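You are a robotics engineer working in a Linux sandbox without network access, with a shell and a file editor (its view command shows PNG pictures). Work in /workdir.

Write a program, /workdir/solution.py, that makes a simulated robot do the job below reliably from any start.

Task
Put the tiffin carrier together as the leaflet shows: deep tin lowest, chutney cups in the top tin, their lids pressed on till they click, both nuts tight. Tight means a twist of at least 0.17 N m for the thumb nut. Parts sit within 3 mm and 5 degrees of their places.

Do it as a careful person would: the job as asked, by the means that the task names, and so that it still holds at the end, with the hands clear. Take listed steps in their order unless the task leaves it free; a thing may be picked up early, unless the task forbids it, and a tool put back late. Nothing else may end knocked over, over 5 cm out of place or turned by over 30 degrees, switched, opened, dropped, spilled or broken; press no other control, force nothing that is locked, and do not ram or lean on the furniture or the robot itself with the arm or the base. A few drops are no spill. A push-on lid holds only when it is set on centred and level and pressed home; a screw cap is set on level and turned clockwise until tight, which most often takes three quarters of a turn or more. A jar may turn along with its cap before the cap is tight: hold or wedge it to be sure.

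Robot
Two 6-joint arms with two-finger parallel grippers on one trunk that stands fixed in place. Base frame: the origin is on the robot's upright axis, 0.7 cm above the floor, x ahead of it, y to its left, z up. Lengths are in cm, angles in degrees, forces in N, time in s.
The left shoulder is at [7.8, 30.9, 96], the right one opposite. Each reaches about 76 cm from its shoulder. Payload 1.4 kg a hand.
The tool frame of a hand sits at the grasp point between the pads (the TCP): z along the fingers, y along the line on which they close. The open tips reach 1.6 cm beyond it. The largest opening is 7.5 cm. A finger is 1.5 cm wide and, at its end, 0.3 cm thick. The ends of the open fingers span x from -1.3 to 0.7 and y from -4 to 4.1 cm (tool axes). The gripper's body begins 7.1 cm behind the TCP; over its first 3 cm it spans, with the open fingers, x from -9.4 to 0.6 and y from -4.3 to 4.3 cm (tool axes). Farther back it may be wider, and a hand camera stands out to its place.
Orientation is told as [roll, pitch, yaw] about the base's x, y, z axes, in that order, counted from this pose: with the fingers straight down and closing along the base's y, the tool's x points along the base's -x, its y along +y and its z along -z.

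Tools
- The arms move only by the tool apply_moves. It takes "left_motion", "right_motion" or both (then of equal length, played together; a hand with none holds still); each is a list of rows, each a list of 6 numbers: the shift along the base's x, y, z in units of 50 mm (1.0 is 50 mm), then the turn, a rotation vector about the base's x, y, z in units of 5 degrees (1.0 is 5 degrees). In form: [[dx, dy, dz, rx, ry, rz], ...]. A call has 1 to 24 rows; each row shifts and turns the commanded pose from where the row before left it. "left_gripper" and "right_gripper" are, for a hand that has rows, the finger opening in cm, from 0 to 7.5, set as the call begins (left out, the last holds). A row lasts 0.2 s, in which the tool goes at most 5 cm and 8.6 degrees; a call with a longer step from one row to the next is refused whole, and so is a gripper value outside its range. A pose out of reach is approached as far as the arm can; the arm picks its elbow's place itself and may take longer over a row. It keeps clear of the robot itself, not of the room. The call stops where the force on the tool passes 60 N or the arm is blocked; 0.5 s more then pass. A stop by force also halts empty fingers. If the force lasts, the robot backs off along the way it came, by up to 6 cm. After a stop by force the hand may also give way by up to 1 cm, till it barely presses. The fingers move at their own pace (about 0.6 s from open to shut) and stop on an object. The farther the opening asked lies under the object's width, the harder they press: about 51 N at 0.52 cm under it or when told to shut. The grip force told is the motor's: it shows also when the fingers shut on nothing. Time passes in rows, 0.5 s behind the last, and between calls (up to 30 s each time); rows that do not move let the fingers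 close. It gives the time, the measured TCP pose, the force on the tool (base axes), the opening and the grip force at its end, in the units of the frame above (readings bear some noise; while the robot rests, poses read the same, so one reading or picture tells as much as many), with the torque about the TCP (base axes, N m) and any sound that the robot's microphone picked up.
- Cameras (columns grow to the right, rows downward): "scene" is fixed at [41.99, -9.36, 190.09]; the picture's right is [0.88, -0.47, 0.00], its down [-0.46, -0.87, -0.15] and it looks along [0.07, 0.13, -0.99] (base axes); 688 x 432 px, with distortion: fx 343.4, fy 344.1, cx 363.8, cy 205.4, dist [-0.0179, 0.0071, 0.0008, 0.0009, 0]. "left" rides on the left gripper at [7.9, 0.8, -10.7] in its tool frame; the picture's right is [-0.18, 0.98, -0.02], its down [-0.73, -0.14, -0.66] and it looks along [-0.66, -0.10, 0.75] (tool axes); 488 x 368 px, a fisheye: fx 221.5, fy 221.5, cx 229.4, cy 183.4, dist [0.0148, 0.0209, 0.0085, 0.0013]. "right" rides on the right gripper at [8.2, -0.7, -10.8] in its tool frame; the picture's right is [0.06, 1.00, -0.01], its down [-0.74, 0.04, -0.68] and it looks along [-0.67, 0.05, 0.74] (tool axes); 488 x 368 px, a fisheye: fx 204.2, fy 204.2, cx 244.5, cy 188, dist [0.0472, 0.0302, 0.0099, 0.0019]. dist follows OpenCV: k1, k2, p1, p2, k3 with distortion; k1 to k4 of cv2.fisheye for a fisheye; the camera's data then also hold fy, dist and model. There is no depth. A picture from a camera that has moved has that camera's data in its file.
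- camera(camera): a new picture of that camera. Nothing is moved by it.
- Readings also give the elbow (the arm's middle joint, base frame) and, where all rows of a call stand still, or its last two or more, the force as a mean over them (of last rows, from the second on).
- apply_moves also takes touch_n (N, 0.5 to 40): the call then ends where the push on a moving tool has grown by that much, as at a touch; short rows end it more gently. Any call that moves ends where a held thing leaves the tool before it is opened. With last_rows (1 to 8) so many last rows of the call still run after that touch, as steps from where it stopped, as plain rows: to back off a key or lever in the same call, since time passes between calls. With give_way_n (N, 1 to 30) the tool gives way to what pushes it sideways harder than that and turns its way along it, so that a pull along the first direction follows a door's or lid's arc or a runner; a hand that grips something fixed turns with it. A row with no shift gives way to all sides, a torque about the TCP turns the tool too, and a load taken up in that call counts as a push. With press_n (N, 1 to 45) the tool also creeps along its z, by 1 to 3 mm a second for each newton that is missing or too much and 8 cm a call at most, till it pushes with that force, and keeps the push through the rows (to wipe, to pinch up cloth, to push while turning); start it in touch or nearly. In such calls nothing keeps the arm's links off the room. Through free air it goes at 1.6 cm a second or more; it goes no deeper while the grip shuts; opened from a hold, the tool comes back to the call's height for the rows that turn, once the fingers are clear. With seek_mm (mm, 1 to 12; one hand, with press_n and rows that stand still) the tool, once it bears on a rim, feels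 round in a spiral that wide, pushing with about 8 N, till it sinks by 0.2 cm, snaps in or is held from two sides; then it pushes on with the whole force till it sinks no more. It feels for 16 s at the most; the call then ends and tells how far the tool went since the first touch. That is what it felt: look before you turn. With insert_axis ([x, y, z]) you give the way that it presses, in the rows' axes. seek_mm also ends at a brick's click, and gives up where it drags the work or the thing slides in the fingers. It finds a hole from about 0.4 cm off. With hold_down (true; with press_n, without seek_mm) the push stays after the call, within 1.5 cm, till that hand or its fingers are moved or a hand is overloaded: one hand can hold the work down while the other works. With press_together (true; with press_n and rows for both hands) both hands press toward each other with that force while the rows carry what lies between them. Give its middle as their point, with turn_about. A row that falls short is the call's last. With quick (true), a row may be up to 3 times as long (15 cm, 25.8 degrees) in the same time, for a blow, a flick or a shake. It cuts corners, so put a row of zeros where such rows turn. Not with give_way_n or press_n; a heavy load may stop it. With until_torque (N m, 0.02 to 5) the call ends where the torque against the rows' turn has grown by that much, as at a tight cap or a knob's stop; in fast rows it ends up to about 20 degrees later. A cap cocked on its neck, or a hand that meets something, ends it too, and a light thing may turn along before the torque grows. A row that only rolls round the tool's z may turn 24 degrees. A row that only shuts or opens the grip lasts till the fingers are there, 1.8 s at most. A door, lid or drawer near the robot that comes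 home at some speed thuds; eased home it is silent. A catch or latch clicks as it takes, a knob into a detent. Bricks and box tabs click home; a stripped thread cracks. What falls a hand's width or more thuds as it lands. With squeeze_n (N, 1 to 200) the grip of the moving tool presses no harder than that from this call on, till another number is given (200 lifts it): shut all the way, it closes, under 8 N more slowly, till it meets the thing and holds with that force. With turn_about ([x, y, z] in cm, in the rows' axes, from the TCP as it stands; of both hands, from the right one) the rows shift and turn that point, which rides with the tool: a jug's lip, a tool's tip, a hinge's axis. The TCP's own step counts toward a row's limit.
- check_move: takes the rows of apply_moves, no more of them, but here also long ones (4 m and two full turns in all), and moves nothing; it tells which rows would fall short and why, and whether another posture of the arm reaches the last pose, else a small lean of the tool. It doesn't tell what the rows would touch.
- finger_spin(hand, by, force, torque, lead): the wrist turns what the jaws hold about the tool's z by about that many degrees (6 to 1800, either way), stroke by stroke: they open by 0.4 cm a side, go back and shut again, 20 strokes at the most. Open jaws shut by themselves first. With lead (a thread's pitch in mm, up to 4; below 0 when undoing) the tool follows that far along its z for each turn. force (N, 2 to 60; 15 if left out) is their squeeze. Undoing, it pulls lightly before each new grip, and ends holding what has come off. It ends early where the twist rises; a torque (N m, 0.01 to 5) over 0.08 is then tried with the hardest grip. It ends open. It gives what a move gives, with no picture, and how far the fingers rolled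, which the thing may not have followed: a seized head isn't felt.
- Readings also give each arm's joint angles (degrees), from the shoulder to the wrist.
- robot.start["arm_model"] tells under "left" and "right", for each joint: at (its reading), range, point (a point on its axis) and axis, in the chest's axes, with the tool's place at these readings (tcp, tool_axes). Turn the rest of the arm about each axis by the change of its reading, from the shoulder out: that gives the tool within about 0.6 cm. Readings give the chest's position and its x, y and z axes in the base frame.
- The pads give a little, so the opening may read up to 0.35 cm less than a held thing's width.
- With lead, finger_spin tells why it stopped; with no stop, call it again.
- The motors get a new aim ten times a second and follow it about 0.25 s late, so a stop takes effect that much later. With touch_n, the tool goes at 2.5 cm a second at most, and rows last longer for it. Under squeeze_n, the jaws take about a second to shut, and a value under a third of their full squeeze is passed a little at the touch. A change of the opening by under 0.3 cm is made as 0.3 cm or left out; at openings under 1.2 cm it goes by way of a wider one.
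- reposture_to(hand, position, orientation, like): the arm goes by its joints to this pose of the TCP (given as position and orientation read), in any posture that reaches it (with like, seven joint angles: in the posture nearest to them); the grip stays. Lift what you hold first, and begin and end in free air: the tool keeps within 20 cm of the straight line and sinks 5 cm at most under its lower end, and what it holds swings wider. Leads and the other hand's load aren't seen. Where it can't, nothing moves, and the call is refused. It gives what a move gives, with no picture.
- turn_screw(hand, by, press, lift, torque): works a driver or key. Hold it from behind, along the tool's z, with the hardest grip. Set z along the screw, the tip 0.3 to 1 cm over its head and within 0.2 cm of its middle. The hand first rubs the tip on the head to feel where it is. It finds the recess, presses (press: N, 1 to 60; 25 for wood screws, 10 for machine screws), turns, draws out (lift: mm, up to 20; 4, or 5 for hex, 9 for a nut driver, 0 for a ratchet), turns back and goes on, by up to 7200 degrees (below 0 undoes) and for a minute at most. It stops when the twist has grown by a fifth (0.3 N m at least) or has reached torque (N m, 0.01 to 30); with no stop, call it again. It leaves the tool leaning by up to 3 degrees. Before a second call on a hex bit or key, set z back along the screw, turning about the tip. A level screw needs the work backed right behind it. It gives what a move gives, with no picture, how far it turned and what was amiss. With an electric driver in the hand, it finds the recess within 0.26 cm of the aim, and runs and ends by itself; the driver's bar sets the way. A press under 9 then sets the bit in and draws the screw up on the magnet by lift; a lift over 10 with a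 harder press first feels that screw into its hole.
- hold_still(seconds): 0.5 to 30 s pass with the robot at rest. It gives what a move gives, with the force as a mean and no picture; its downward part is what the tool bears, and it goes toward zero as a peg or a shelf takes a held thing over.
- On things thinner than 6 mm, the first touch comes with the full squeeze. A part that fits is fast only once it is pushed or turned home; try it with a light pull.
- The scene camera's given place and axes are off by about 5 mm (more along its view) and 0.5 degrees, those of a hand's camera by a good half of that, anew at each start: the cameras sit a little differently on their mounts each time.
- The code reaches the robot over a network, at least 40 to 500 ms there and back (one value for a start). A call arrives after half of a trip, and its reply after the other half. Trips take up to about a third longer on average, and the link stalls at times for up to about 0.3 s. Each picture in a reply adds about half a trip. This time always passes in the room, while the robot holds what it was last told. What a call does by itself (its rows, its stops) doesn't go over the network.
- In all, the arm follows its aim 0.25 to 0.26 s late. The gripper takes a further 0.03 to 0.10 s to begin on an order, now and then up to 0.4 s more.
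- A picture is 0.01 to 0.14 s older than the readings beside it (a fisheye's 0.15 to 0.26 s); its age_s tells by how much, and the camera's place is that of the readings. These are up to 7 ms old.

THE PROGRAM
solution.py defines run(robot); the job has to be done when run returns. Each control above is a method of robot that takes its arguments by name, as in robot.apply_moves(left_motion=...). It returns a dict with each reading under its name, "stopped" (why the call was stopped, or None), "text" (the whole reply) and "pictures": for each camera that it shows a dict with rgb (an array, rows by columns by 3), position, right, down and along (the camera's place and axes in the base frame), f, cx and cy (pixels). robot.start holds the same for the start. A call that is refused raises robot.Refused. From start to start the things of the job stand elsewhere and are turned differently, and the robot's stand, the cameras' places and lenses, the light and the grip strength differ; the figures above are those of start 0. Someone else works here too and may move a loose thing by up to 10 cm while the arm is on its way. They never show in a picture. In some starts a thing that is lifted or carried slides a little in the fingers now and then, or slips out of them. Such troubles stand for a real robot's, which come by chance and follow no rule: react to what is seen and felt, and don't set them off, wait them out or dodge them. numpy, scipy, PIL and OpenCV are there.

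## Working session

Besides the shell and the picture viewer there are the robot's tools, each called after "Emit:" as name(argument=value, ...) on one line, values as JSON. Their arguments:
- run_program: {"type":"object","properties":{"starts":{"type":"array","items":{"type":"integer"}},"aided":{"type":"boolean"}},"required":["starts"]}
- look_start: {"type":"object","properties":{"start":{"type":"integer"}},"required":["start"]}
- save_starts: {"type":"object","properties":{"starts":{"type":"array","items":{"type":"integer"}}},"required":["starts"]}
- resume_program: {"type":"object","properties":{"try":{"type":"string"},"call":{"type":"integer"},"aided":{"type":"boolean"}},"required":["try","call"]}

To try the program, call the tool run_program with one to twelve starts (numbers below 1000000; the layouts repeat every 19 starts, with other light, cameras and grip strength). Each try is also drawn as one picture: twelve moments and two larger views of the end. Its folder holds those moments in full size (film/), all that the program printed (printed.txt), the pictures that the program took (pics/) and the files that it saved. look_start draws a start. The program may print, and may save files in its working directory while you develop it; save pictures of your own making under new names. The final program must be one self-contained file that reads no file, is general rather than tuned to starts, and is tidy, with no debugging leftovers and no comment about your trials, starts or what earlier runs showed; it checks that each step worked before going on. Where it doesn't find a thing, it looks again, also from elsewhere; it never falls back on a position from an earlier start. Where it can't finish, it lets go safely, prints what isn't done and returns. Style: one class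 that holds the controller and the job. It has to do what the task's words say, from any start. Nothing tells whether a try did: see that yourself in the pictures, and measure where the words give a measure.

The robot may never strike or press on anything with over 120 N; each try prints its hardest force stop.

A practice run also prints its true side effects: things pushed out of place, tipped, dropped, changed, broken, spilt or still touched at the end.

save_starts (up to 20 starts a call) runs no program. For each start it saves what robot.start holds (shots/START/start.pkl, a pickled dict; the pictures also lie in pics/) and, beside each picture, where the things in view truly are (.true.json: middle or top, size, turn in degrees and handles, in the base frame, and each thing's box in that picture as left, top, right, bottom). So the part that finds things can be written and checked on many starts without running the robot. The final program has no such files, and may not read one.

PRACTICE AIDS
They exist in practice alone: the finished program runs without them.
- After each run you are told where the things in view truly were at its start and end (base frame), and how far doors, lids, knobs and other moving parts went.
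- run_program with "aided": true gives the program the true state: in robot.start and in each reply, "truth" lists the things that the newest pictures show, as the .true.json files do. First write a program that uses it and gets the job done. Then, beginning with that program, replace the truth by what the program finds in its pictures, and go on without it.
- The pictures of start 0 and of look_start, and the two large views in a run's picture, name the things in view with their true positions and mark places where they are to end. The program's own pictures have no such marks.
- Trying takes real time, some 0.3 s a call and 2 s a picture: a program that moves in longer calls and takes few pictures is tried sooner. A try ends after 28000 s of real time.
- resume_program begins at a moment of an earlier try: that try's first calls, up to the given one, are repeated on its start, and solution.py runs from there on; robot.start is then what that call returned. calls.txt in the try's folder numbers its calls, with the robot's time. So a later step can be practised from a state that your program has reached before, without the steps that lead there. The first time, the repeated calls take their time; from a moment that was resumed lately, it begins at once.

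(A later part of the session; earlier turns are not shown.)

```bash
cd /workdir; wc -l src/*.py; cat src/h_handle.py
```

```text
   191 src/a_math.py
   279 src/b_shapes.py
   176 src/c_vision.py
   380 src/d_estimate.py
   268 src/e_motion.py
    68 src/f_grasp.py
   252 src/g_survey.py
   346 src/h_handle.py
    47 src/i_press.py
   145 src/j_screw.py
   111 src/k_job.py
     4 src/z_run.py
  2267 total
    # ------------------------------------------------------------ picking up and putting down

    def rest_level(self, part):
        """Takes a part on even ground to be level if it seems nearly so; one at a board's edge may lean."""
        place = self.where(part)
        even = np.ptp(self.ground(arc(place[:3, 3], RADIUS[part.kind] + 0.4, 0.5)[0])) == 0
        if slant(place) < (2.5 if RADIUS[part.kind] > 5 else 16 * even):
            self.loosen(part, spreads(0, 0, slant(place), 0))
            self.assume(part, None, level(place[:3, 3], bearing(place[:3, 0])), spreads(9, 9, 0.3, 90))

    def sight(self, part, arm):
        """Looks for a part under the hand, and tells the outcome as `follow` does."""
        views, before = self.look([arm], but=part), self.snapshot()
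        share = self.follow(part, views, STIRRED if RADIUS[part.kind] > 5 else TUMBLED)
        if part.kind in ('cup', 'nut') and slant(self.where(part)) > TOPPLED and share is not None:
            found = self.snapshot()
            self.restore(before)  # from afar, its two ends are easily mixed up
            part.local = part.local @ pose(2 * FALLEN[part.kind].middle * UP, FINGERS_DOWN)
            reversed_share = self.follow(part, views, TUMBLED) or 0
            if reversed_share > share + 0.05:
                return reversed_share
            self.restore(found)
        return share

    def approach(self, part, plan):
        """Brings a hand over a part. Tells whether the plan still holds for what it sees there."""
        place = self.where(part)
        self.park(self.other(plan.arm))
        self.set_fingers(plan.arm, plan.grasp.opening)
        self.travel(plan.arm, shifted(place @ plan.grasp.tool, 6 * way_out(place @ plan.grasp.tool)))
        if not self.sight(part, plan.arm):
            self.find_again(part, plan.arm)
            return False
        return norm(gap(place, self.where(part)) * [1, 1, 1, 8, 8, 8]) < 1.2

    def pick(self, part, plan):
        """Takes up the part under the hand, and finds how it sits in the fingers. Tells whether the plan still held."""
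        arm, part.width = plan.arm, plan.grasp.width

        def sink(height, within):
            tool = self.where(part) @ plan.grasp.tool
            arm.way_back = 4 * way_out(tool)
            return self.lower(arm, shifted(tool, height * way_out(tool)), 0, [FINGERTIP], within, way=way_out(tool))

        sink(3, 0.5)
        if self.sight(part, arm) == 0:
            self.draw_back(arm)
            self.find_again(part, arm)
            return False
        self.rest_level(part)
        if self.ease(arm, self.where(part) @ plan.grasp.tool, plan.grasp.opening, self.obstacles([part]), 3, 0.2) == math.inf:
            self.draw_back(arm)
            return False
        if sink(1.2, 0.25) < -0.45 or sink(0, 0.15) < -0.45:
            raise Trouble(f'the fingers do not get down around the {part.kind}')
        self.set_fingers(arm, 0, squeeze_n=GRIPS[part.kind][1])
        if not self.grips(arm, part):
            raise Trouble(f'the fingers missed the {part.kind}')
        self.attach(part, arm)
        arm.load, arm.way_back, part.seat, part.askew = part, 4 * UP, None, False
        self.draw_back(arm)
        self.loosen(part, spreads(0.07, 0.07, 2, 3) * [1, 3, 1, 1, 1, 1], inverse(part.local) @ pose(UP))
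        self.follow(part, self.look([arm]), TUMBLED)
        return True

    def grips(self, arm, part):
        return abs(arm.width - part.width) < min(0.75 * part.width, 0.25 + 0.1 * part.width)

    def holding_pose(self, arm, place, above=0.0):
        """The tool's pose that puts the load at or above a place."""
        return shifted(place @ inverse(arm.load.local), above * UP)

    def choose_goal(self, arm, goals, rise, caution=0.1):
        """The goal that suits the load best as it now sits in the fingers."""
        obstacles = self.obstacles([arm.load])
        costs = [self.ease(arm, self.holding_pose(arm, goal), arm.width + RELEASE, obstacles, rise, caution) for goal in goals]
        return goals[np.argmin(costs)] if min(costs) < math.inf else None

    def release(self, arm, parent):
        """Lets go of the load where it rests, and draws the fingers up from it."""
        part = arm.load
        self.relax(arm)
        self.attach(part, parent)
        arm.load, arm.way_back = None, 3.5 * way_out(self.where(arm))
        self.loosen(part, spreads(0.12, 0.25, 1.5, 1))
        self.set_fingers(arm, max(1.3, arm.width + RELEASE))
        self.draw_back(arm)

    def evenness(self):
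        """How far each cell is from a board's edge."""
        flat = (np.abs(self.wood) > 0.4) & (cv2.morphologyEx(np.sign(self.wood), cv2.MORPH_GRADIENT, np.ones((3, 3))) == 0)
        return CELL * cv2.distanceTransform(flat.astype(np.uint8), cv2.DIST_L2, 5)

    def free_places(self, part, wanted, shun=()):
        """Even spots with room for a part, those closest to all the wanted points first."""
        radius, carrier = RADIUS[part.kind], self.where(self.frame)[:3, 3]
        free = (self.evenness() > min(5.0, radius + 0.7)) & (self.inland > radius + 2) & (self.inland < 38 - radius)
        free &= norm((GRID - carrier)[..., :2]) < 48
        for other in self.parts:
            if other.parent is None and other is not part:
                free &= norm((GRID - self.where(other)[:3, 3])[..., :2]) > min(6.5, radius) + RADIUS[other.kind] + 1.5
        for centre in shun:
            free &= norm((GRID - centre)[..., :2]) > radius + 13
        cost, places = np.max([norm((GRID - point)[..., :2]) for point in wanted], 0), []
        while free.any() and len(places) < 40:
            spot = GRID[free][cost[free].argmin()]
            places.append(spot + self.ground(spot) * UP)
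            free &= norm(GRID - spot) > 3
        return places

    def put_aside(self, arm, wanted, shun=()):
        """Puts the load down on a free spot: upright if that can be done, else as it sits in the fingers."""
        anyhow = pose(1.5 * UP, (hand_pose(UP, 0, 20) @ arm.load.local)[:3, :3])
        for rest, place in itertools.product((np.eye(4), anyhow), self.free_places(arm.load, wanted, shun)):
            goal = self.choose_goal(arm, [each @ rest for each in all_round(place)], 4, 1.0)
            if goal is not None:
                return self.set_down(arm, goal)
        raise Trouble(f'there is no room to put the {arm.load.kind} down')

    def set_down(self, arm, place):
        """Puts the load on the table or on a board."""
        part = arm.load
        self.travel(arm, self.holding_pose(arm, place, 4))
        self.follow(part, self.look([arm]), TUMBLED)
        self.lower(arm, self.holding_pose(arm, place), 1.5, [part.local[:3, 3]], 0.3)
        self.release(arm, None)
        self.sight(part, arm)

    def plan_stopover(self, part, goals, rise):
        """A plan that takes a part to a spot from which some hand can take it to one of the goals."""
        plans = []
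        for place in self.free_places(part, [arm.foot for arm in self.arms]):
            onward = RADIUS[part.kind] > 5 or self.choose_grasp(part, level(place), goals, rise)
            plan = onward and self.choose_grasp(part, self.where(part), all_round(place), 4)
            onward = plan and self.choose_grasp(part, plan.goal, goals, rise)
            if onward:
                plan.cost += onward.cost
                plans.append(plan)
            if len(plans) == 3:
                break
        return min(plans, key=lambda plan: plan.cost, default=None)

    def fetch(self, parts, seats, rise):
        """Gets one of the parts into a hand that can take it to one of the seats, by way of the table
        if no single grasp will do. Returns that arm and that seat."""
        for _ in range(8):
            for part in parts:
                self.stand_up(part)
                self.rest_level(part)
            goals = [self.where(self.frame) @ seat for seat in seats]
            plans = [self.choose_grasp(part, self.where(part), goals, rise) for part in parts]
            direct = any(plans)
            if not direct:
                plans = [self.plan_stopover(part, goals, rise) for part in parts]
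            if not any(plans):
                raise Trouble(f'no hand can take the {parts[0].kind} to its place')
            plan = min(filter(None, plans), key=lambda plan: plan.cost)
            if self.approach(plan.part, plan) and self.pick(plan.part, plan):
                goal = self.choose_goal(plan.arm, goals if direct else all_round(plan.goal[:3, 3]), rise if direct else 4)
                if goal is None:
                    self.put_aside(plan.arm, [self.where(plan.part)[:3, 3]])
                elif direct:
                    return plan.arm, seats[[each is goal for each in goals].index(True)]
                else:
                    self.set_down(plan.arm, plan.goal if RADIUS[plan.part.kind] > 5 else goal)
        raise Trouble(f'the {parts[0].kind} cannot be got hold of')

    def relocate(self, part, choices, tries=4):
        """Moves a part to the first of the choices that a hand can take it to. Each is a list of poses.
        Tells whether that got done, or returns None if there is no such choice."""
        for _ in range(tries):
            self.rest_level(part)
            plan = next(filter(None, (self.choose_grasp(part, self.where(part), goals, 4) for goals in choices)), None)
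            if plan is None:
                return None
            if self.approach(part, plan) and self.pick(part, plan):
                self.set_down(plan.arm, plan.goal)
                return True
        return False

    def stand_up(self, part):
        """Stands a part up if it lies on its side. It is let go still leaning a little, and drops onto its base.
        Where no hand can turn it that far, it is first laid down another way round."""
        for _ in range(6):
            lying, fallen = self.where(part), FALLEN.get(part.kind)
            if slant(lying) < TOPPLED or not fallen:
                return
            leaning = pose(rotation=turn(fallen.lean * DEG * unit(np.cross(lying[2, :3], UP))))
            places = self.free_places(part, [min((arm.foot for arm in self.arms), key=lambda foot: norm(foot - lying[:3, 3]))])[:12]
            choices = [[goal @ leaning for goal in all_round(place)] for place in places]
            if self.relocate(part, choices, 1) is None:
                stops = [stop @ pose(fallen.height * UP, lying[:3, :3]) for place in places[:3] for stop in all_round(place, 30)]
                self.relocate(part, [[stop for stop in stops if self.choose_grasp(part, stop, sum(choices[:3], []), 4)]], 1)
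        raise Trouble(f'the {part.kind} cannot be stood up')

    # ------------------------------------------------------------ fitting parts on

    def check_carrier(self, views):
        for part in self.family(self.frame)[1:]:
            self.loosen(part, np.sqrt(np.maximum(0, PLAY ** 2 - self.covariance[part.ids, part.ids])))
        if not self.follow(self.frame, views, SLID):
            raise Trouble('the carrier is not where it was')

    def check_both(self, arm):
        """Looks at the load and at the carrier with both hands' cameras."""
        views = self.look([arm, self.other(arm)])
        if not self.grips(arm, arm.load) or self.follow(arm.load, views, TUMBLED) == 0:
            raise Trouble(f'the {arm.load.kind} has slipped in the {arm.name} hand')
        self.check_carrier(views)

    def nearest(self, kind, place):
        """The part of this kind on the carrier that is closest to a place in the frame's axes."""
        return min((part for part in self.family(self.frame) if part.kind == kind),
                   key=lambda part: norm(part.local[:3, 3] - place))

    def seat_of(self, part):
        """Where a part belongs on the carrier. A cup's lid goes wherever its cup stands."""
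        seat = part.seat
        if part.kind == 'cup lid':
            seat = pose(carry(self.nearest('cup', seat[:3, 3]).local, self.scale * CAP.rest * UP), seat[:3, :3])
        return self.where(self.frame) @ seat

    def seat_error(self, part):
        """How far the part's worst point is from its seat: sideways and upward."""
        marks = self.scale * MARKS[part.kind]
        errors = carry(inverse(self.seat_of(part)) @ self.where(part), marks) - marks
        return norm(errors[:, :2]).max(), errors[:, 2].max()

    def feel_rod(self, arm, start, spots, side):
        """Taps a rod's tip with the held nut, just beside its hole. Tells how much higher that is than it seems."""
        self.lower(arm, start @ pose([0, side * (NUT.hole + NUT.boss) / 2, 0]), 1.5, spots, 0.1, guided=-9)
        self.relax(arm)
        across, up = self.seat_error(arm.load)
        self.glide(arm, shifted(self.where(arm), 1.9 * UP), 0.5)
        return max(-0.1, up - NUT.drop) if 0.3 < across < 0.72 else 0.0

    def insert(self, arm, entry, hover):
        """Lowers the load to its seat on the carrier, through the opening that it meets `entry` above the seat.
        Wherever it stays caught on the way it is lifted, looked at again and tried anew."""
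        part, watcher = arm.load, self.other(arm)
        threaded = RADIUS[part.kind] > 5
        # Far down on the rods, a tin finds the rest of its way by itself.
        most_across, most_up = ENTERED.get(part.kind, (0.8, np.clip(entry - 1.6, 0.35, 1.2)))

        def above(height, offset=np.eye(4)):
            return self.holding_pose(arm, self.seat_of(part) @ offset, height)

        def spots():
            return carry(part.local, self.scale * MARKS[part.kind])

        self.travel(arm, above(hover))
        catch = entry
        for attempt in range(8):
            if attempt % 3 == 0:
                spot = min(carry(above(entry), spots()), key=lambda spot: norm(spot - watcher.foot))
                self.watch(watcher, spot + (0 if threaded else HEIGHT[part.kind] + 0.7) * UP,
                           [above(hover), above(entry), above(0)], (0, 45, -45)[attempt // 3])
                self.check_both(arm)
            if catch == entry:
                self.aim_anew(arm)
                self.lower(arm, above(entry + 1.1), 0, spots(), 0.2)
                self.check_both(arm)
            # A nut drops onto its rod by less than the pictures can tell, so that is felt.
            bias = self.feel_rod(arm, above(0.9), spots(), (-1) ** attempt) if part.kind == 'nut' else 0
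            offset = level(0.09 * math.sqrt(max(0, attempt - 1)) * heading(137.5 * attempt), (0, 0, 2, -2)[attempt % 4])
            if self.lower(arm, above(catch + bias, offset), min(2.4, catch + 0.15), spots(), 0.07, shakes=SHAKES) > 2.3:
                self.lower(arm, above(0), 0.15, spots(), 0.3, guided=entry, shakes=SHAKES[1:2])
            self.relax(arm)
            perched = part.kind == 'nut' and self.seat_error(part)[1] - bias > NUT.drop - 0.08
            views = self.look(self.arms)
            self.check_carrier(views)
            if part.kind != 'cup':  # deep in the tin, it hardly shows
                self.follow(part, views, STIRRED if threaded else STIRRED[:2])
            across, up = self.seat_error(part)
            if part.fast or across < most_across and up < most_up and not perched:
                return
            catch = up if across < 0.4 and up < entry - 0.9 else entry
            lift = 1.0 if catch < entry else 2.8 if part.kind == 'cup' else 1.7
            self.glide(arm, shifted(self.where(arm), (catch + bias + lift - up) * UP), 0.5)
            if part.kind == 'nut' and across < most_across and self.seat_error(part)[1] - bias < 0.75:
                return  # its thread holds it
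        raise Trouble(f'the {part.kind} does not go into its place')

    def judge_seat(self, part, views):
        """Tells whether the pictures show a part in its seat on the carrier, or returns None if they do not show it."""
        most_across, least_up, most_up, most_lean = SEATED.get(part.kind, (0.4, -0.5, 0.35, 8))
        before = self.snapshot()
        for slacks in (TUMBLED, STIRRED[:2], STIRRED[:1]):
            if self.follow(part, views, slacks) == 0:
                break
            across, up = self.seat_error(part)
            if up > least_up:
                return across < most_across and up < most_up and slant(part.local) < most_lean
            self.restore(before)  # it cannot be below its seat, so the search has strayed
        return None

    def seated(self, part, views):
        """Tells whether a part is in its seat on the carrier. If it seems not to be, it gets a closer look."""
        before = self.snapshot()
        if self.judge_seat(part, views):
            return True
        if RADIUS[part.kind] < 5:
            self.restore(before)
        verdict = self.judge_seat(part, self.look_at(part, 45))
        if verdict is None:
            self.forget(part)
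            raise Trouble(f'the {part.kind} is not to be seen on the carrier')
        return verdict

    def mount(self, kind, seats, entry, hover):
        """Sets a part of this kind into one of the seats, which differ only in their yaw. Returns that part."""
        parts = [part for part in self.kit if part.kind == kind]
        there = [part for part in parts if part.parent is self.frame and norm(part.seat[:3, 3] - seats[0][:3, 3]) < 1.5]
        if there and (there[0].fast or there[0].turned):
            return there[0]
        self.free_hands()
        if there and self.seated(there[0], self.look_at(there[0])) and not there[0].askew:
            return there[0]
        arm, seat = self.fetch(there or [part for part in parts if part.parent is None], seats, max(3, hover - 0.7))
        part = arm.load
        part.seat, part.fast, part.turned = seat, False, 0.0
        self.closing = part if kind == 'cup lid' else None
        try:
            self.insert(arm, entry, hover)
        except Trouble:
            # A part that has gone in is let go there, since pulling it out might upset the carrier.
            across, up = self.seat_error(part)
            if across > 0.8 or up > entry - 0.3:
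                raise
        self.release(arm, self.frame)
        self.glide(arm, self.within_reach(arm, shifted(self.where(arm), 3 * UP), 0.5), 1.5)
        views = self.look(self.arms)
        self.check_carrier(views)
        if not self.seated(part, views):
            raise Trouble(f'the {kind} does not sit right')
        return part

    def look_at(self, part, side=0):
        """A close picture of a part on the carrier."""
        top = carry(self.where(part), HEIGHT[part.kind] * UP)
        arm = min(self.arms, key=lambda arm: norm(top - arm.foot))
        self.clear_hands()
        self.watch(arm, top, side=side * arm.mirror)
        views = self.look([arm])
        self.check_carrier(views)
        return views
```

```bash
cd /workdir; cat src/e_motion.py src/f_grasp.py
```

```text
    # ------------------------------------------------------------ moving

    def read_arm(self, arm, reply):
        angles = np.array(reply[arm.name + '_joint angles'])[arm.turning]
        # What the arm's error model leaves out changes as the arm moves.
        kept = math.exp(-norm(angles - arm.angles) / 40)
        self.mean[arm.drift] *= kept
        self.covariance[arm.drift] *= kept
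        self.covariance[:, arm.drift] *= kept
        self.covariance[arm.drift, arm.drift] += (1 - kept ** 2) * DRIFT ** 2
        rotation = Rotation.from_euler('xyz', reply[arm.name + '_orientation'], degrees=True).as_matrix()
        arm.angles, arm.reading = angles, pose(reply[arm.name + '_position'], rotation @ FINGERS_DOWN)
        arm.width, arm.grip = reply[arm.name + '_width'], reply[arm.name + '_grip_force']
        arm.force, arm.moment = np.array(reply[arm.name + '_ft_force']), np.array(reply[arm.name + '_moment'])

    def reading_for(self, arm, tool):
        """What the arm reads when its tool truly has this pose."""
        reading = tool
        for _ in range(2):
            reading = reading @ inverse(self.true_tool(arm, joint_angles(arm, reading)[0], reading)[0]) @ tool
        return reading

    def spare(self, arm, tool):
        """How many degrees the tightest joint has to spare at this true pose of the tool."""
        foot = pose(arm.shoulder)
        angles, stretch = joint_angles(arm, foot @ nudge(-self.mean[arm.foot_error]) @ inverse(foot) @ tool)
        angles = angles - self.mean[arm.joint_error[:6]]
        return min(stretch, np.min(angles - arm.limits[:, 0]), np.min(arm.limits[:, 1] - angles))

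    def send(self, arm, aims, pace=4.5, rest=0, **options):
        """Leads the commanded pose through the aims, by at most `pace` cm a row, and rests some rows."""
        rows = []
        for aim in aims:
            step = gap(arm.aim, aim)
            count = max(1, math.ceil(max(norm(step[:3]) / pace, norm(step[3:]) / DEG / min(8, 4 * pace))))
            rows += [list(np.r_[step[:3], step[3:] / DEG] / 5 / count)] * count
            arm.aim = aim
        self.rested = not aims and not options
        rows += [[0.0] * 6] * rest
        for first in range(0, len(rows), 24):
            reply = self.robot.apply_moves(**{arm.name + '_motion': rows[first:first + 24]}, **options)
            for each in self.arms:
                self.read_arm(each, reply)
            if self.closing and any(sound in (reply.get('heard') or '') for sound in ('snap', 'click')):
                self.closing.fast = True
            arm.astray |= 'out of reach' in reply['text']
            if reply['stopped']:
                arm.aim, arm.astray = arm.reading, True
                raise Trouble(reply['stopped'])

    def aim_anew(self, arm):
        """After a stop or a move out of reach, the commanded pose is known only roughly. In free air, this sets it."""
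        if arm.astray:
            arm.aim, arm.astray, self.rested = arm.reading, False, False
            orientation = Rotation.from_matrix(arm.aim[:3, :3] @ FINGERS_DOWN).as_euler('xyz', degrees=True)
            self.read_arm(arm, self.robot.reposture_to(hand=arm.name, position=arm.aim[:3, 3].tolist(),
                                                       orientation=orientation.tolist(), like=np.insert(arm.angles, 2, 0).tolist()))

    def set_fingers(self, arm, opening, **options):
        if opening != arm.opening or options:
            arm.opening = opening
            self.send(arm, [], rest=1, **{arm.name + '_gripper': opening}, **options)

    def surface(self, arm, width, spacing=0.5):
        key = round(width, 1), spacing
        if key not in arm.surfaces:
            blocks = hand_blocks(key[0], arm.mount)
            arm.surfaces[key] = np.vstack([block_surface(block, spacing * (1 if k < 6 else 1.8))
                                           for k, block in enumerate(blocks)])
        return arm.surfaces[key]

    def obstacles(self, ignore=()):
        return [obstacle(self.where(part), self.scale * SOLIDS[part.kind]) for part in self.parts if part not in ignore]

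    def limbs(self, arm, room):
        """An arm as obstacles: its hand, and its links with this much room around their axes."""
        limbs, joints = [obstacle(self.where(arm), hand_tubes(arm.width, arm.mount))], forward(arm, arm.angles)[1]
        for start, end in zip(joints[1:3], joints[2:4]):
            along = unit(end - start)
            link = pose(start, turn(unit(np.cross(UP, along)) * math.acos(along[2])))
            limbs.append(obstacle(link, np.array([(0, 0, 0, room, -4, norm(end - start))])))
        return limbs

    def scenery(self, arm):
        """The table, and the parts but for the arm's load."""
        return self.obstacles([arm.load]) + [obstacle(np.eye(4), np.array([(0, 0, 0, 200, self.table - 9, self.table + BOARD)]))]

    def surroundings(self, arm):
        """All that a travelling arm has to keep clear of."""
        return self.scenery(arm) + self.limbs(self.other(arm), 9)

    def ground(self, points):
        """The height of the table or of a board under each point."""
        return self.table + BOARD * (on_grid(self.wood, points) > 0)

    def clearance(self, points, obstacles, enough=3.0):
        """How far the points keep from the obstacles, as far as that is less than enough."""
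        low, high = points.min(0), points.max(0)
        for to_part, tubes, centre, radius in obstacles:
            if norm(centre - centre.clip(low, high)) < radius + enough:
                near = points[norm(points - centre) < radius + enough]
                if len(near):
                    enough = min(enough, distance_to(carry(to_part, near), tubes).min())
        return enough

    def body(self, arm, spacing=0.5):
        """Points on the hand and on what it holds, in the tool's axes."""
        points = self.surface(arm, max(arm.width, arm.opening), spacing)
        if arm.load:
            points = np.vstack([points, carry(arm.load.local, self.scale * np.vstack(SKINS[arm.load.kind]))])
        return points

    def within_reach(self, arm, tool, spare=2.5):
        """The pose, drawn in toward the shoulder as far as the arm needs."""
        for _ in range(40):
            if self.spare(arm, tool) > spare:
                return tool
            tool = shifted(tool, 0.5 * unit((arm.foot - tool[:3, 3]) * [1, 1, 0]))
        return None

    def route(self, arm, start, target, height):
        """Poses that rise to a height, poses that swing over by the joints, and poses that sink to the target."""
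        spare = min(2.5, self.spare(arm, start) - 1, self.spare(arm, target) - 1)
        rise, sink = ([end] + [self.within_reach(arm, shifted(end, (z - end[2, 3]) * UP), spare)
                               for z in np.arange(height, end[2, 3] + 0.1, -1.5)[::-1]] for end in (start, target))
        if any(step is None for step in rise + sink):
            return None
        first, last = rise[-1], sink[-1]
        ends = [joint_angles(arm, end)[0] for end in (first, last)]
        swing = []
        count = 2 + int(max(norm(gap(first, last)[:3]) / 1.5, np.abs(ends[1] - ends[0]).max() / 3))
        for share in np.linspace(0, 1, count)[1:-1]:
            step = forward(arm, ends[0] + share * (ends[1] - ends[0]))[0]
            step[2, 3] = first[2, 3] + share * (last[2, 3] - first[2, 3])
            swing.append(self.within_reach(arm, step, spare))
        return None if any(step is None for step in swing) else (rise, [first] + swing + [last], sink[::-1])

    def find_path(self, arm, start, target, margin=2.5):
        """The lowest path to the target that keeps the hand and its load clear of everything, or None."""
        obstacles, points = self.surroundings(arm), self.body(arm, 0.8)
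        if norm(gap(start, target) * [1, 1, 1, 20, 20, 20]) < 1.5:
            return [target]

        def clear(steps, needed):
            return all(self.clearance(carry(step, points), obstacles, needed) >= needed for step in steps)

        least = 0.6 * min(self.clearance(carry(end, points), obstacles, 1.2 * margin) for end in (start, target))
        for height in np.arange(min(start[2, 3], target[2, 3]), self.table + 36, 1.5):
            legs = self.route(arm, start, target, height)
            if legs and clear(legs[1], margin) and clear(legs[0] + legs[2], least):
                return [step for leg in legs if len(leg) > 1 for step in leg[2:-1:2] + 2 * leg[-1:]][:-1]
        return None

    def find_detour(self, arm, start, target, margin):
        """A path by way of a high spot in front of the shoulder, or None."""
        stops = [pose(arm.foot * [1, 1, 0] + reach * heading(azimuth) + (self.table + 25) * UP,
                      turn(UP * (azimuth + 90 - bearing(start[:3, 1])) * DEG) @ start[:3, :3])
                 for azimuth in range(-80, 81, 20) for reach in (28, 40)]
        for stop in sorted(stops, key=lambda stop: norm(gap(start, stop)[:3]) + norm(gap(stop, target)[:3])):
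            first = self.spare(arm, stop) > 5 and self.find_path(arm, start, stop, margin)
            second = first and self.find_path(arm, stop, target, margin)
            if second:
                return first + second
        return None

    def travel(self, arm, target):
        self.aim_anew(arm)
        arm.travelled = True
        for margin, planner in itertools.product((2.5, 1.2, 0.4), (self.find_path, self.find_detour)):
            path = planner(arm, self.where(arm), target, margin)
            if path:
                return self.send(arm, [self.reading_for(arm, step) for step in path], 1.8 * margin)
        raise Trouble(f'the {arm.name} arm finds no free path')

    def glide(self, arm, target, pace=1.0, rest=0):
        """Moves straight to a pose nearby, keeping the command's present lead on the tool."""
        self.send(arm, [advanced(arm.aim, gap(self.where(arm), target))], pace, rest)

    def home_in(self, arm, target, within=0.12):
        """Corrects the command until the fingertips are at the target."""
        for _ in range(8):
            tool = self.where(arm)
            if norm(carry(tool, FINGERTIP) - carry(target, FINGERTIP)) < within:
                break
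            self.send(arm, [advanced(arm.aim, 0.6 * gap(tool, target))], 1.0)

    def relax(self, arm):
        """Takes the strain off the arm."""
        self.send(arm, [arm.reading])

    def shake(self, arm, strokes):
        """Eases the push on a load that has caught, and slides it to and fro."""
        load, base = self.where(arm.load), shifted(arm.aim, 0.5 * UP)
        self.send(arm, [load @ level([side * x, side * y, 0], side * yaw) @ inverse(load) @ base
                        for x, y, yaw in strokes for side in (1, 1, -1, -1)] + [base], 0.4)

    def lower(self, arm, touch, depth, spots, within, guided=-0.2, way=UP, shakes=()):
        """Steps down to the pose where a touch may come and on by `depth`, or until the hand bears on something
        that the shakes do not free it from. It passes that pose only with the spots, given in the tool's axes,
        in line; below `guided` they are given some play. Returns the depth reached."""
        least_lag, waits, shakes = math.inf, 0, list(shakes)
        for _ in range(90):
            tool = self.where(arm)
            height, lag = tool[2, 3] - touch[2, 3], arm.reading[2, 3] - arm.aim[2, 3]
            least_lag = min(least_lag, lag)
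            if shakes and height > 0.3 - depth and lag > least_lag + 1.1:
                self.shake(arm, shakes.pop(0))
                continue
            if height < 0.05 - depth or lag > least_lag + 1.25 or norm(gap(arm.aim, arm.reading)[:2]) > 4:
                break
            in_line = shifted(touch, height * way)
            miss = norm((carry(tool, spots) - carry(in_line, spots))[:, :2]).max()
            step = 0.45 * gap(tool, in_line) * (lag < least_lag + 0.85) * max(0.0, 1 - 0.12 * (height < guided) / miss)
            if step.any() and -0.1 < height and miss > within * (1 + waits / 8) + 0.1 * max(0, height - 0.5):
                waits += 1
            else:
                step[:3] -= way * np.clip(0.35 * height, 0.2, 0.9 if lag < least_lag + 0.7 else 0.3)
            self.send(arm, [advanced(arm.aim, step)])
        return -height

    def draw_back(self, arm):
        """Leaves the thing that the hand has reached for, the way it came."""
        if arm.way_back is not None:
            way, arm.way_back = arm.way_back, None
            self.glide(arm, shifted(self.where(arm), way), 0.6, rest=1)

    def park(self, arm):
        corner = hand_pose([22, -50 * arm.mirror, 100], -40 * arm.mirror, 0)
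        if norm(gap(self.where(arm), corner)[:3]) > 4:
            self.travel(arm, corner)

    def clear_hands(self):
        for arm in sorted(self.arms, key=lambda arm: -self.where(arm)[2, 3]):
            self.park(arm)
            self.set_fingers(arm, 7.5)

    def watch(self, arm, middle, avoid=(), side=0):
        """Brings a free hand's camera close to a point, clear of the other hand at the poses to avoid.
        It would rather look from `side` degrees around that point."""
        other, spots = self.other(arm), middle + 2 * np.vstack([np.eye(3), -np.eye(3), np.zeros((3, 3))])
        screens = [obstacle(tool, hand_tubes(3, other.mount)) for tool in avoid]
        obstacles = self.surroundings(arm)
        self.set_fingers(arm, 7.5)
        points, own = self.body(arm, 1.2), hand_tubes(arm.width, arm.mount)[:-2]
        radial, options = bearing(middle - arm.foot), []
        for around, aside, tilt, dip, distance in itertools.product(
                (-45, -20, 0, 20, 45), (-35, 0, 35), (0, 15, 30, 45), (25, 40, 55), (16, 19, 22, 26, 30, 35)):
            tool = hand_pose([0, 0, 0], radial + around + aside, tilt)
            eye = middle + distance * (math.sin(dip * DEG) * UP - math.cos(dip * DEG) * heading(radial + around))
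            tool = shifted(tool, eye - carry(tool, arm.mount[:3, 3]))
            sights = unit(carry(inverse(tool @ arm.mount), spots))
            if sights[:, 2].min() > 0.5 and sights[:, 1].min() > -0.6:
                options.append((distance + (0.05 + 0.003 * abs(side)) * abs(around - side) + 0.03 * abs(aside) + 0.1 * abs(dip - 40), eye, tool))
        best = None
        for cost, eye, tool in sorted(options, key=lambda option: option[0]):
            if best and cost > best[0]:
                break
            hand = carry(tool, points)
            if self.spare(arm, tool) > 5 and self.clearance(hand, obstacles) >= 3 and self.clearance(hand, screens, 6) >= 6:
                unseen = hidden(carry(inverse(tool), spots), arm.mount[:3, 3], own)
                for to_tool, tubes, _, _ in screens:
                    unseen |= hidden(carry(to_tool, spots), carry(to_tool, eye), tubes)
                cost += 25 * unseen.mean()
                if (best is None or cost < best[0]) and self.find_path(arm, self.where(arm), tool):
                    best = cost, tool
        if best:
            self.travel(arm, best[1])

    # ------------------------------------------------------------ grasping

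    def grasps(self, kind, place):
        """The ways to hold a part at a place: the tool's pose in the part's axes, and the opening to come with."""
        scale, top = self.scale, self.scale * HEIGHT[kind]

        def grasp(tip, azimuth, tilt, opening, lean=0.0, axes=np.eye(4), width=GRIPS[kind][0]):
            return Record(tool=axes @ tip_pose(tip, azimuth, tilt, lean), opening=opening, width=scale * width,
                          cost=(tilt / 40) ** 2 + (lean / 30) ** 2)

        if kind in FALLEN and slant(place) > TOPPLED:
            # The fingers close along the line that it has to be turned about. The handle is taken by a post, clear of its bar.
            fallen = FALLEN[kind]
            tips = [((x, 0, fallen.middle - side * (0.5 - tilt / 58) * bool(x)), side, tilt) for side in (1, -1)
                    for x in ((HANDLE.post, -HANDLE.post) if kind == 'handle' else (0,)) for tilt in TILTS]
            return [grasp(carry(place, scale * np.array(tip)) - 0.5 * fallen.height * UP, bearing(side * place[:3, 2]), tilt,
                          min(5.2, fallen.width + 2), 0, inverse(place), fallen.width) for tip, side, tilt in tips]
        if kind in TINS:
            return [grasp(5.72 * scale * heading(around) + (top - 1.9) * UP + (tilt / 36 - 0.7) * heading(around + side),
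                          around + side, tilt, 2.0)
                    for around in range(0, 360, 10) if abs(wrapped(around, 180)) > 25
                    for side in (90, -90) for tilt in TILTS]
        if kind == 'frame':
            return [grasp(SPAN * scale * heading(around) + (top - 3.2) * UP + 0.3 * heading(around + side), around + side, tilt, 2.5)
                    for around in (0, 180) for side in (60, 75, 90, 105, 120, -60, -75, -90, -105, -120) for tilt in TILTS[3:7]]
        if kind == 'handle':
            # The bar is square: it is held by two faces or by two edges, and turns in the fingers otherwise.
            return [grasp((HANDLE.bar_level * scale - math.cos(lean * DEG)) * UP + math.sin(lean * DEG) * heading(azimuth + 90),
                          azimuth, tilt, 4.0, lean)
                    for azimuth in (0, 180) for tilt in (-15,) + TILTS[:-1] for lean in (-41, 0, 41)]
        depth, opening = {'tiffin lid': (1.3, 4.0), 'cup': (0.8, 5.4), 'cup lid': (0.58, 5.4), 'nut': (0.9, 4.0)}[kind]
        return [grasp((top - depth) * UP, azimuth, tilt, opening) for azimuth in range(0, 360, 15) for tilt in TILTS]

    def ease(self, arm, tool, opening, obstacles, rise, caution=1.0):
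        """What it costs to bring the hand to a pose from `rise` above it; infinite if it cannot be done."""
        spare = min(self.spare(arm, tool), self.spare(arm, shifted(tool, rise * UP)))
        if spare < 4 * caution or tool[2, 0] > math.sin(BACK_TILT * DEG):
            return math.inf
        points = carry(tool, self.surface(arm, opening))
        room = self.clearance(points, obstacles, 1.5)
        low = points[points[:, 2] < self.table + BOARD]
        scrape = np.max(self.ground(low) - low[:, 2], initial=0)
        return math.inf if room < 0.25 * caution else 4 / spare + 0.8 / room + 5 * max(0.0, scrape - 0.2)

    def choose_grasp(self, part, place, goals, rise):
        """The best arm, grasp and goal to take a part from a place straight to one of the goals, or None."""
        obstacles, grasps, best = self.obstacles([part]), self.grasps(part.kind, place), None
        for grasp in grasps:  # after each setback, another way to close the fingers is preferred
            grasp.cost += 0.7 * self.setbacks * (heading(67 * self.setbacks) @ (place @ grasp.tool)[:3, 1]) ** 2
        for arm in self.arms:
            known = {}

            def ease(tool, opening, rise):
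                key = (rise, *np.round(tool[:3].ravel(), 2))
                if key not in known:
                    known[key] = self.ease(arm, tool, opening, obstacles, rise)
                return known[key]

            for grasp in sorted(grasps, key=lambda grasp: grasp.cost):
                if best and grasp.cost + 1.1 > best.cost:
                    break
                cost = grasp.cost + ease(place @ grasp.tool, grasp.opening, 5)
                for goal in goals if cost < math.inf else ():
                    total = cost + ease(goal @ grasp.tool, grasp.width + RELEASE, rise)
                    if total < (best.cost if best else math.inf):
                        best = Record(part=part, arm=arm, grasp=grasp, goal=goal, cost=total)
        return best
```

```bash
cd /workdir; ls runs | tail -8; cat dev/x19.py; sed -n 1,60p src/a_math.py | head -5; grep -n "def way_out" -A12 src/a_math.py; grep -n "def tip_pose" -A8 src/a_math.py; grep -n "FALLEN" -B1 -A5 src/b_shapes.py
```

```text
036_start126
036_start128
036_start130
036_start131
037_start113
037_start118
037_start126
037_start131


def topple(d, part, rng):
    arm, _ = d.fetch([part], all_round(15 * UP), 3); places = d.free_places(part, [d.right.foot + [rng.uniform(30, 50), rng.uniform(-15, 15), 0]]); place = places[0]; tools = []
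    for a, tilt, lean in itertools.product(range(-90, 91, 15), range(-60, 50, 10), range(-60, 61, 10)):
        R = hand_pose([0, 0, 0], bearing(place - arm.foot) + a, tilt, lean); P = R @ part.local
        if not (72 if part.kind == 'nut' else 65) < slant(P) < 100: continue
        tool = shifted(R, place - carry(P, 1.5 * UP) * [1, 1, 0] + (0.6 - carry(R, d.body(arm))[:, 2].min()) * UP)
        if d.ease(arm, tool, 6, d.obstacles([part]), 4) < 9 and (tool @ part.local)[2, 3] < place[2] + 4: tools.append(tool)
    tool = tools[rng.integers(len(tools))]; d.travel(arm, tool); d.set_fingers(arm, arm.width + 1.5); d.send(arm, [], rest=4)
    d.forget(part); arm.load = None; arm.way_back = 7 * way_out(tool); d.draw_back(arm)


def body(d):
    d.attempt(d.survey); rng = np.random.default_rng(int(d.left.reading[0, 3] * 100))
    for kind in ('nut', 'cup'):
        part = min((p for p in d.kit if p.kind == kind), key=lambda p: norm(d.where(p)[:2, 3] - [60, -30]))
        d.say('TOPPLE', kind); old = d.grasps
        d.grasps = lambda *a: [g for g in old(*a) if 180 - slant(g.tool) > 40]
        try: topple(d, part, rng)
        except Exception as t: d.say('topple failed', repr(t)); d.empty_hands()
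        del d.grasps
        if d.attempt(d.survey):
            d.report([part]); d.attempt(partial(d.stand_up, part))
        d.attempt(d.empty_hands); d.take_picture(); d.say('RESULT'); d.report([part])


def run(robot): main(robot, body)
"""Put a tiffin carrier together with two arms.

One Gaussian estimate holds the arms' errors, the cameras' places and the pose of every part. Each
picture improves it by fitting the parts' outlines. Grasps and paths are planned on that estimate,
and every step is checked by eye or by feel before the next one begins.
118:def way_out(tool):
119-    """The way up along the pads' faces, as the shift for 1 cm of height. Fingers that tilt back leave lengthwise."""
120-    way = UP - tool[2, 1] * tool[:3, 1] - max(0.0, tool[2, 0]) * tool[:3, 0]
121-    return way / way[2]
122-
123-
124-# ---------------------------------------------------------------- arm kinematics
125-
126-def forward(arm, angles):
127-    """The tool's pose at these joint angles, and a point and a direction of each joint's axis."""
128-    frame, points, axes = np.eye(4), [], []
129-    for point, axis, angle in zip(arm.points, arm.axes, angles - arm.at):
130-        point, axis = carry(frame, point), frame[:3, :3] @ axis
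113:def tip_pose(tip, azimuth, tilt, lean=0.0):
114-    """A hand with its fingertips at a point. A tilted finger reaches deepest with its near corner."""
115-    return hand_pose(tip, azimuth, tilt, lean) @ pose([-min(FINGER_BACK, 0.1 + tilt / 45), 0, -FINGERTIP[2]])
116-
117-
118-def way_out(tool):
119-    """The way up along the pads' faces, as the shift for 1 cm of height. Fingers that tilt back leave lengthwise."""
120-    way = UP - tool[2, 1] * tool[:3, 1] - max(0.0, tool[2, 0]) * tool[:3, 0]
121-    return way / way[2]
27-# how wide they are there, how high their axis then lies, and at what lean they may be let go.
28:FALLEN = {'handle': Record(middle=2.0, width=0.3, height=0.9, lean=10),
29-          'cup': Record(middle=1.55, width=3.8, height=1.9, lean=22),
30-          'nut': Record(middle=0.92, width=2.4, height=1.2, lean=22)}
31-TOPPLED = 65  # the lean from which on a part counts as lying on its side
32-# How far from its seat a small part may seem once it has gone in: sideways and upward.
33-ENTERED = {'cup': (0.75, 0.25), 'cup lid': (0.7, 0.25), 'nut': (0.55, 0.7)}
```

```bash
cd /workdir/dev; cat lg.sh; cat cl.py; grep -n -i "trouble\|setback" ../runs/037_start131/out.txt | head -20; grep -n -i "trouble\|setback" ../runs/037_start126/out.txt | head
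```

```text
#!/bin/bash
# lg.sh run_start from to [grep -v pattern]
awk -v a=$2 -v b=$3 '{ if (match($0,/^\[[0-9]+\]/)) n=substr($0,2,RLENGTH-2)+0; if (n>=a && n<=b) print }' /workdir/runs/$1/out.txt | grep -vE "${4:-zzzz}" | sed -E 's/ +/ /g; s/\[ /[/g; s/ \]/]/g' | cut -c1-170
import pickle,numpy as np,sys
np.set_printoptions(precision=1,suppress=True,linewidth=200)
L=pickle.load(open(f'/workdir/runs/{sys.argv[1]}/log.pkl','rb')); h=sys.argv[2]
for i in range(int(sys.argv[3]),int(sys.argv[4])+1):
    n,kw,r=L[i]
    if h+'_position' not in r: print(i,n,kw); continue
    m=[(k[0],len(v),(np.sum(v,0)*5).round(1).tolist()) for k,v in kw.items() if 'motion' in k]
    print(i,n[:5],*m,*[f'{k[:6]}={v:.1f}' for k,v in kw.items() if 'grip' in k],np.array(r[h+'_position']),np.array(r[h+'_orientation']),'F',np.array(r[h+'_ft_force']),r[h+'_width'], np.array(r[h+'_joint angles']).round(0) if sys.argv[5:] else '')
85:Setback: the fingers do not get down around the cup
110:Setback: the fingers do not get down around the cup
27:[77] topple failed Trouble('the fingers missed the nut')
118:Setback: the cup cannot be stood up
140:Setback: the fingers do not get down around the cup
```

```bash
cd /workdir/dev; sed -n 72,112p ../runs/037_start131/out.txt | sed -E 's/ +/ /g' | cut -c1-190
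```

```text
[179] follow nut 0.60/216 0.62/215 moved [-0.03 0.04 -0.01] [-0.3 -0.2 -0. ] 
[179] try True [ 43.75 -36.25] 0.41 ['0.41/100', '0.41/36'] slant 85 az -100
[179] discover cup [ 44.06 -34.86 76.26]
[180] CHECKPOINT 05
[180] cup true [43.9, -36.5, 76.5] 165.0 90 err [ 0.1 0.19 -0.02] yaw 3.0 tilt 86.1
[180] STEP 6 stand_up ['cup'] t=316
[180] plan cup 9 right cost 1.7 tilt 61 0.1s
[185] follow cup 0.45/102 0.47/100 0.46/101 0.47/95 moved [ 0.03 0.01 -0. ] [ 0.4 -0.2 -0.6] 
[185] follow cup 0.45/38 0.40/42 0.49/45 0.48/43 moved [ 0.01 0.07 -0. ] [ 0.7 -0.1 -0.3] 
[193] lower 0.06 of 0.00 in 8 calls miss [0.05 0.02] lag [ 0.24 -0.16 0.22]
[195] follow cup 0.45/114 0.46/114 0.47/114 0.46/116 moved [-0.01 0. 0.02] [ 0.2 -0. 0. ] 
[195] follow cup 0.51/53 0.57/56 moved [0.01 0.1 0. ] [ 0.8 -0.2 -0.1] 
[211] lower -1.14 of 0.00 in 16 calls miss [0.49 1.61] lag [3.56 2.42 0.06]
Setback: the fingers do not get down around the cup
[252] follow frame 0.69/2357 0.69/2358 moved [0. 0. 0.] [ 0. -0. 0.] 
[252] follow top tin 0.59/1860 0.59/1862 moved [ 0.01 -0. -0.01] [-0.1 -0. 0. ] 
[252] follow tiffin lid 0.66/1416 0.65/1417 moved [0. 0.01 0.01] [ 0.1 0.1 -0. ] 
[252] follow deep tin 0.72/1490 moved [-0.01 0. -0. ] [-0. 0. -0.] 
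[252] follow shallow tin 0.71/1338 0.71/1338 moved [ 0. 0.02 -0.01] [-0.1 -0. -0. ] 
[252] follow handle 0.72/938 0.72/941 moved [-0.02 0.03 0.01] [-0. -0. -0.1] 
[252] follow cup lid 0.79/277 moved [-0.03 0.03 0.03] [ 0.1 0. -0. ] 
[252] follow cup lid 0.77/255 moved [-0.04 0.05 0.04] [0.1 0. 0. ] 
[252] follow cup lid 0.70/326 0.70/326 moved [ 0. 0.03 -0. ] [ 0. -0. -0.] 
[252] follow cup 0.72/253 moved [-0.01 0.02 -0. ] [-0.1 -0.1 -0. ] 
[252] follow cup 0.71/445 0.71/443 moved [0.01 0.01 0. ] [-0. -0. 0.] 
[252] follow nut 0.65/236 0.66/236 moved [-0. 0.03 0. ] [-0. 0.1 0. ] 
[252] follow nut 0.65/217 0.66/217 moved [0. 0.03 0.01] [-0.2 0. -0. ] 
[252] follow cup 0.40/236 0.41/236 moved [ 0.01 0.01 -0. ] [-0.2 0. -0.4] 
[252] plan cup 9 right cost 2.0 tilt 62 0.1s
[256] follow cup 0.14/95 0.23/94 0.32/103 0.33/103 moved [0. 0. 0.] [0. 0. 0.] FAILED
[256] follow cup 0.41/36 0.53/38 0.67/48 moved [ 0.38 -0.46 -0.21] [-2.4 0.7 0.4] 
[256] plan cup 9 right cost 1.7 tilt 59 0.1s
[260] follow cup 0.34/98 0.51/97 0.50/101 0.52/102 moved [-0.37 0.3 0.17] [ 2.3 -0.6 -0.9] 
[260] follow cup 0.30/39 0.49/42 0.54/46 0.55/45 moved [-0.36 0.26 0.17] [ 2.7 -0.8 -2.4] 
[268] lower 0.00 of 0.00 in 8 calls miss [ 0.03 -0.02] lag [ 0.14 -0.03 0.25]
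[270] follow cup 0.41/114 0.42/115 0.43/117 0.43/114 moved [-0.01 -0. -0. ] [ 0.1 0.2 -0. ] 
[270] follow cup 0.50/53 0.54/54 0.56/53 0.58/53 moved [0.03 0.08 0.04] [ 1.2 1.2 -0.1] 
[290] lower -0.94 of 0.00 in 20 calls miss [0.43 1.9 ] lag [ 2.77 3.4 -0.03]
Setback: the fingers do not get down around the cup
[290] STEP 7 empty_hands [] t=478
[298] CHECKPOINT 07
```

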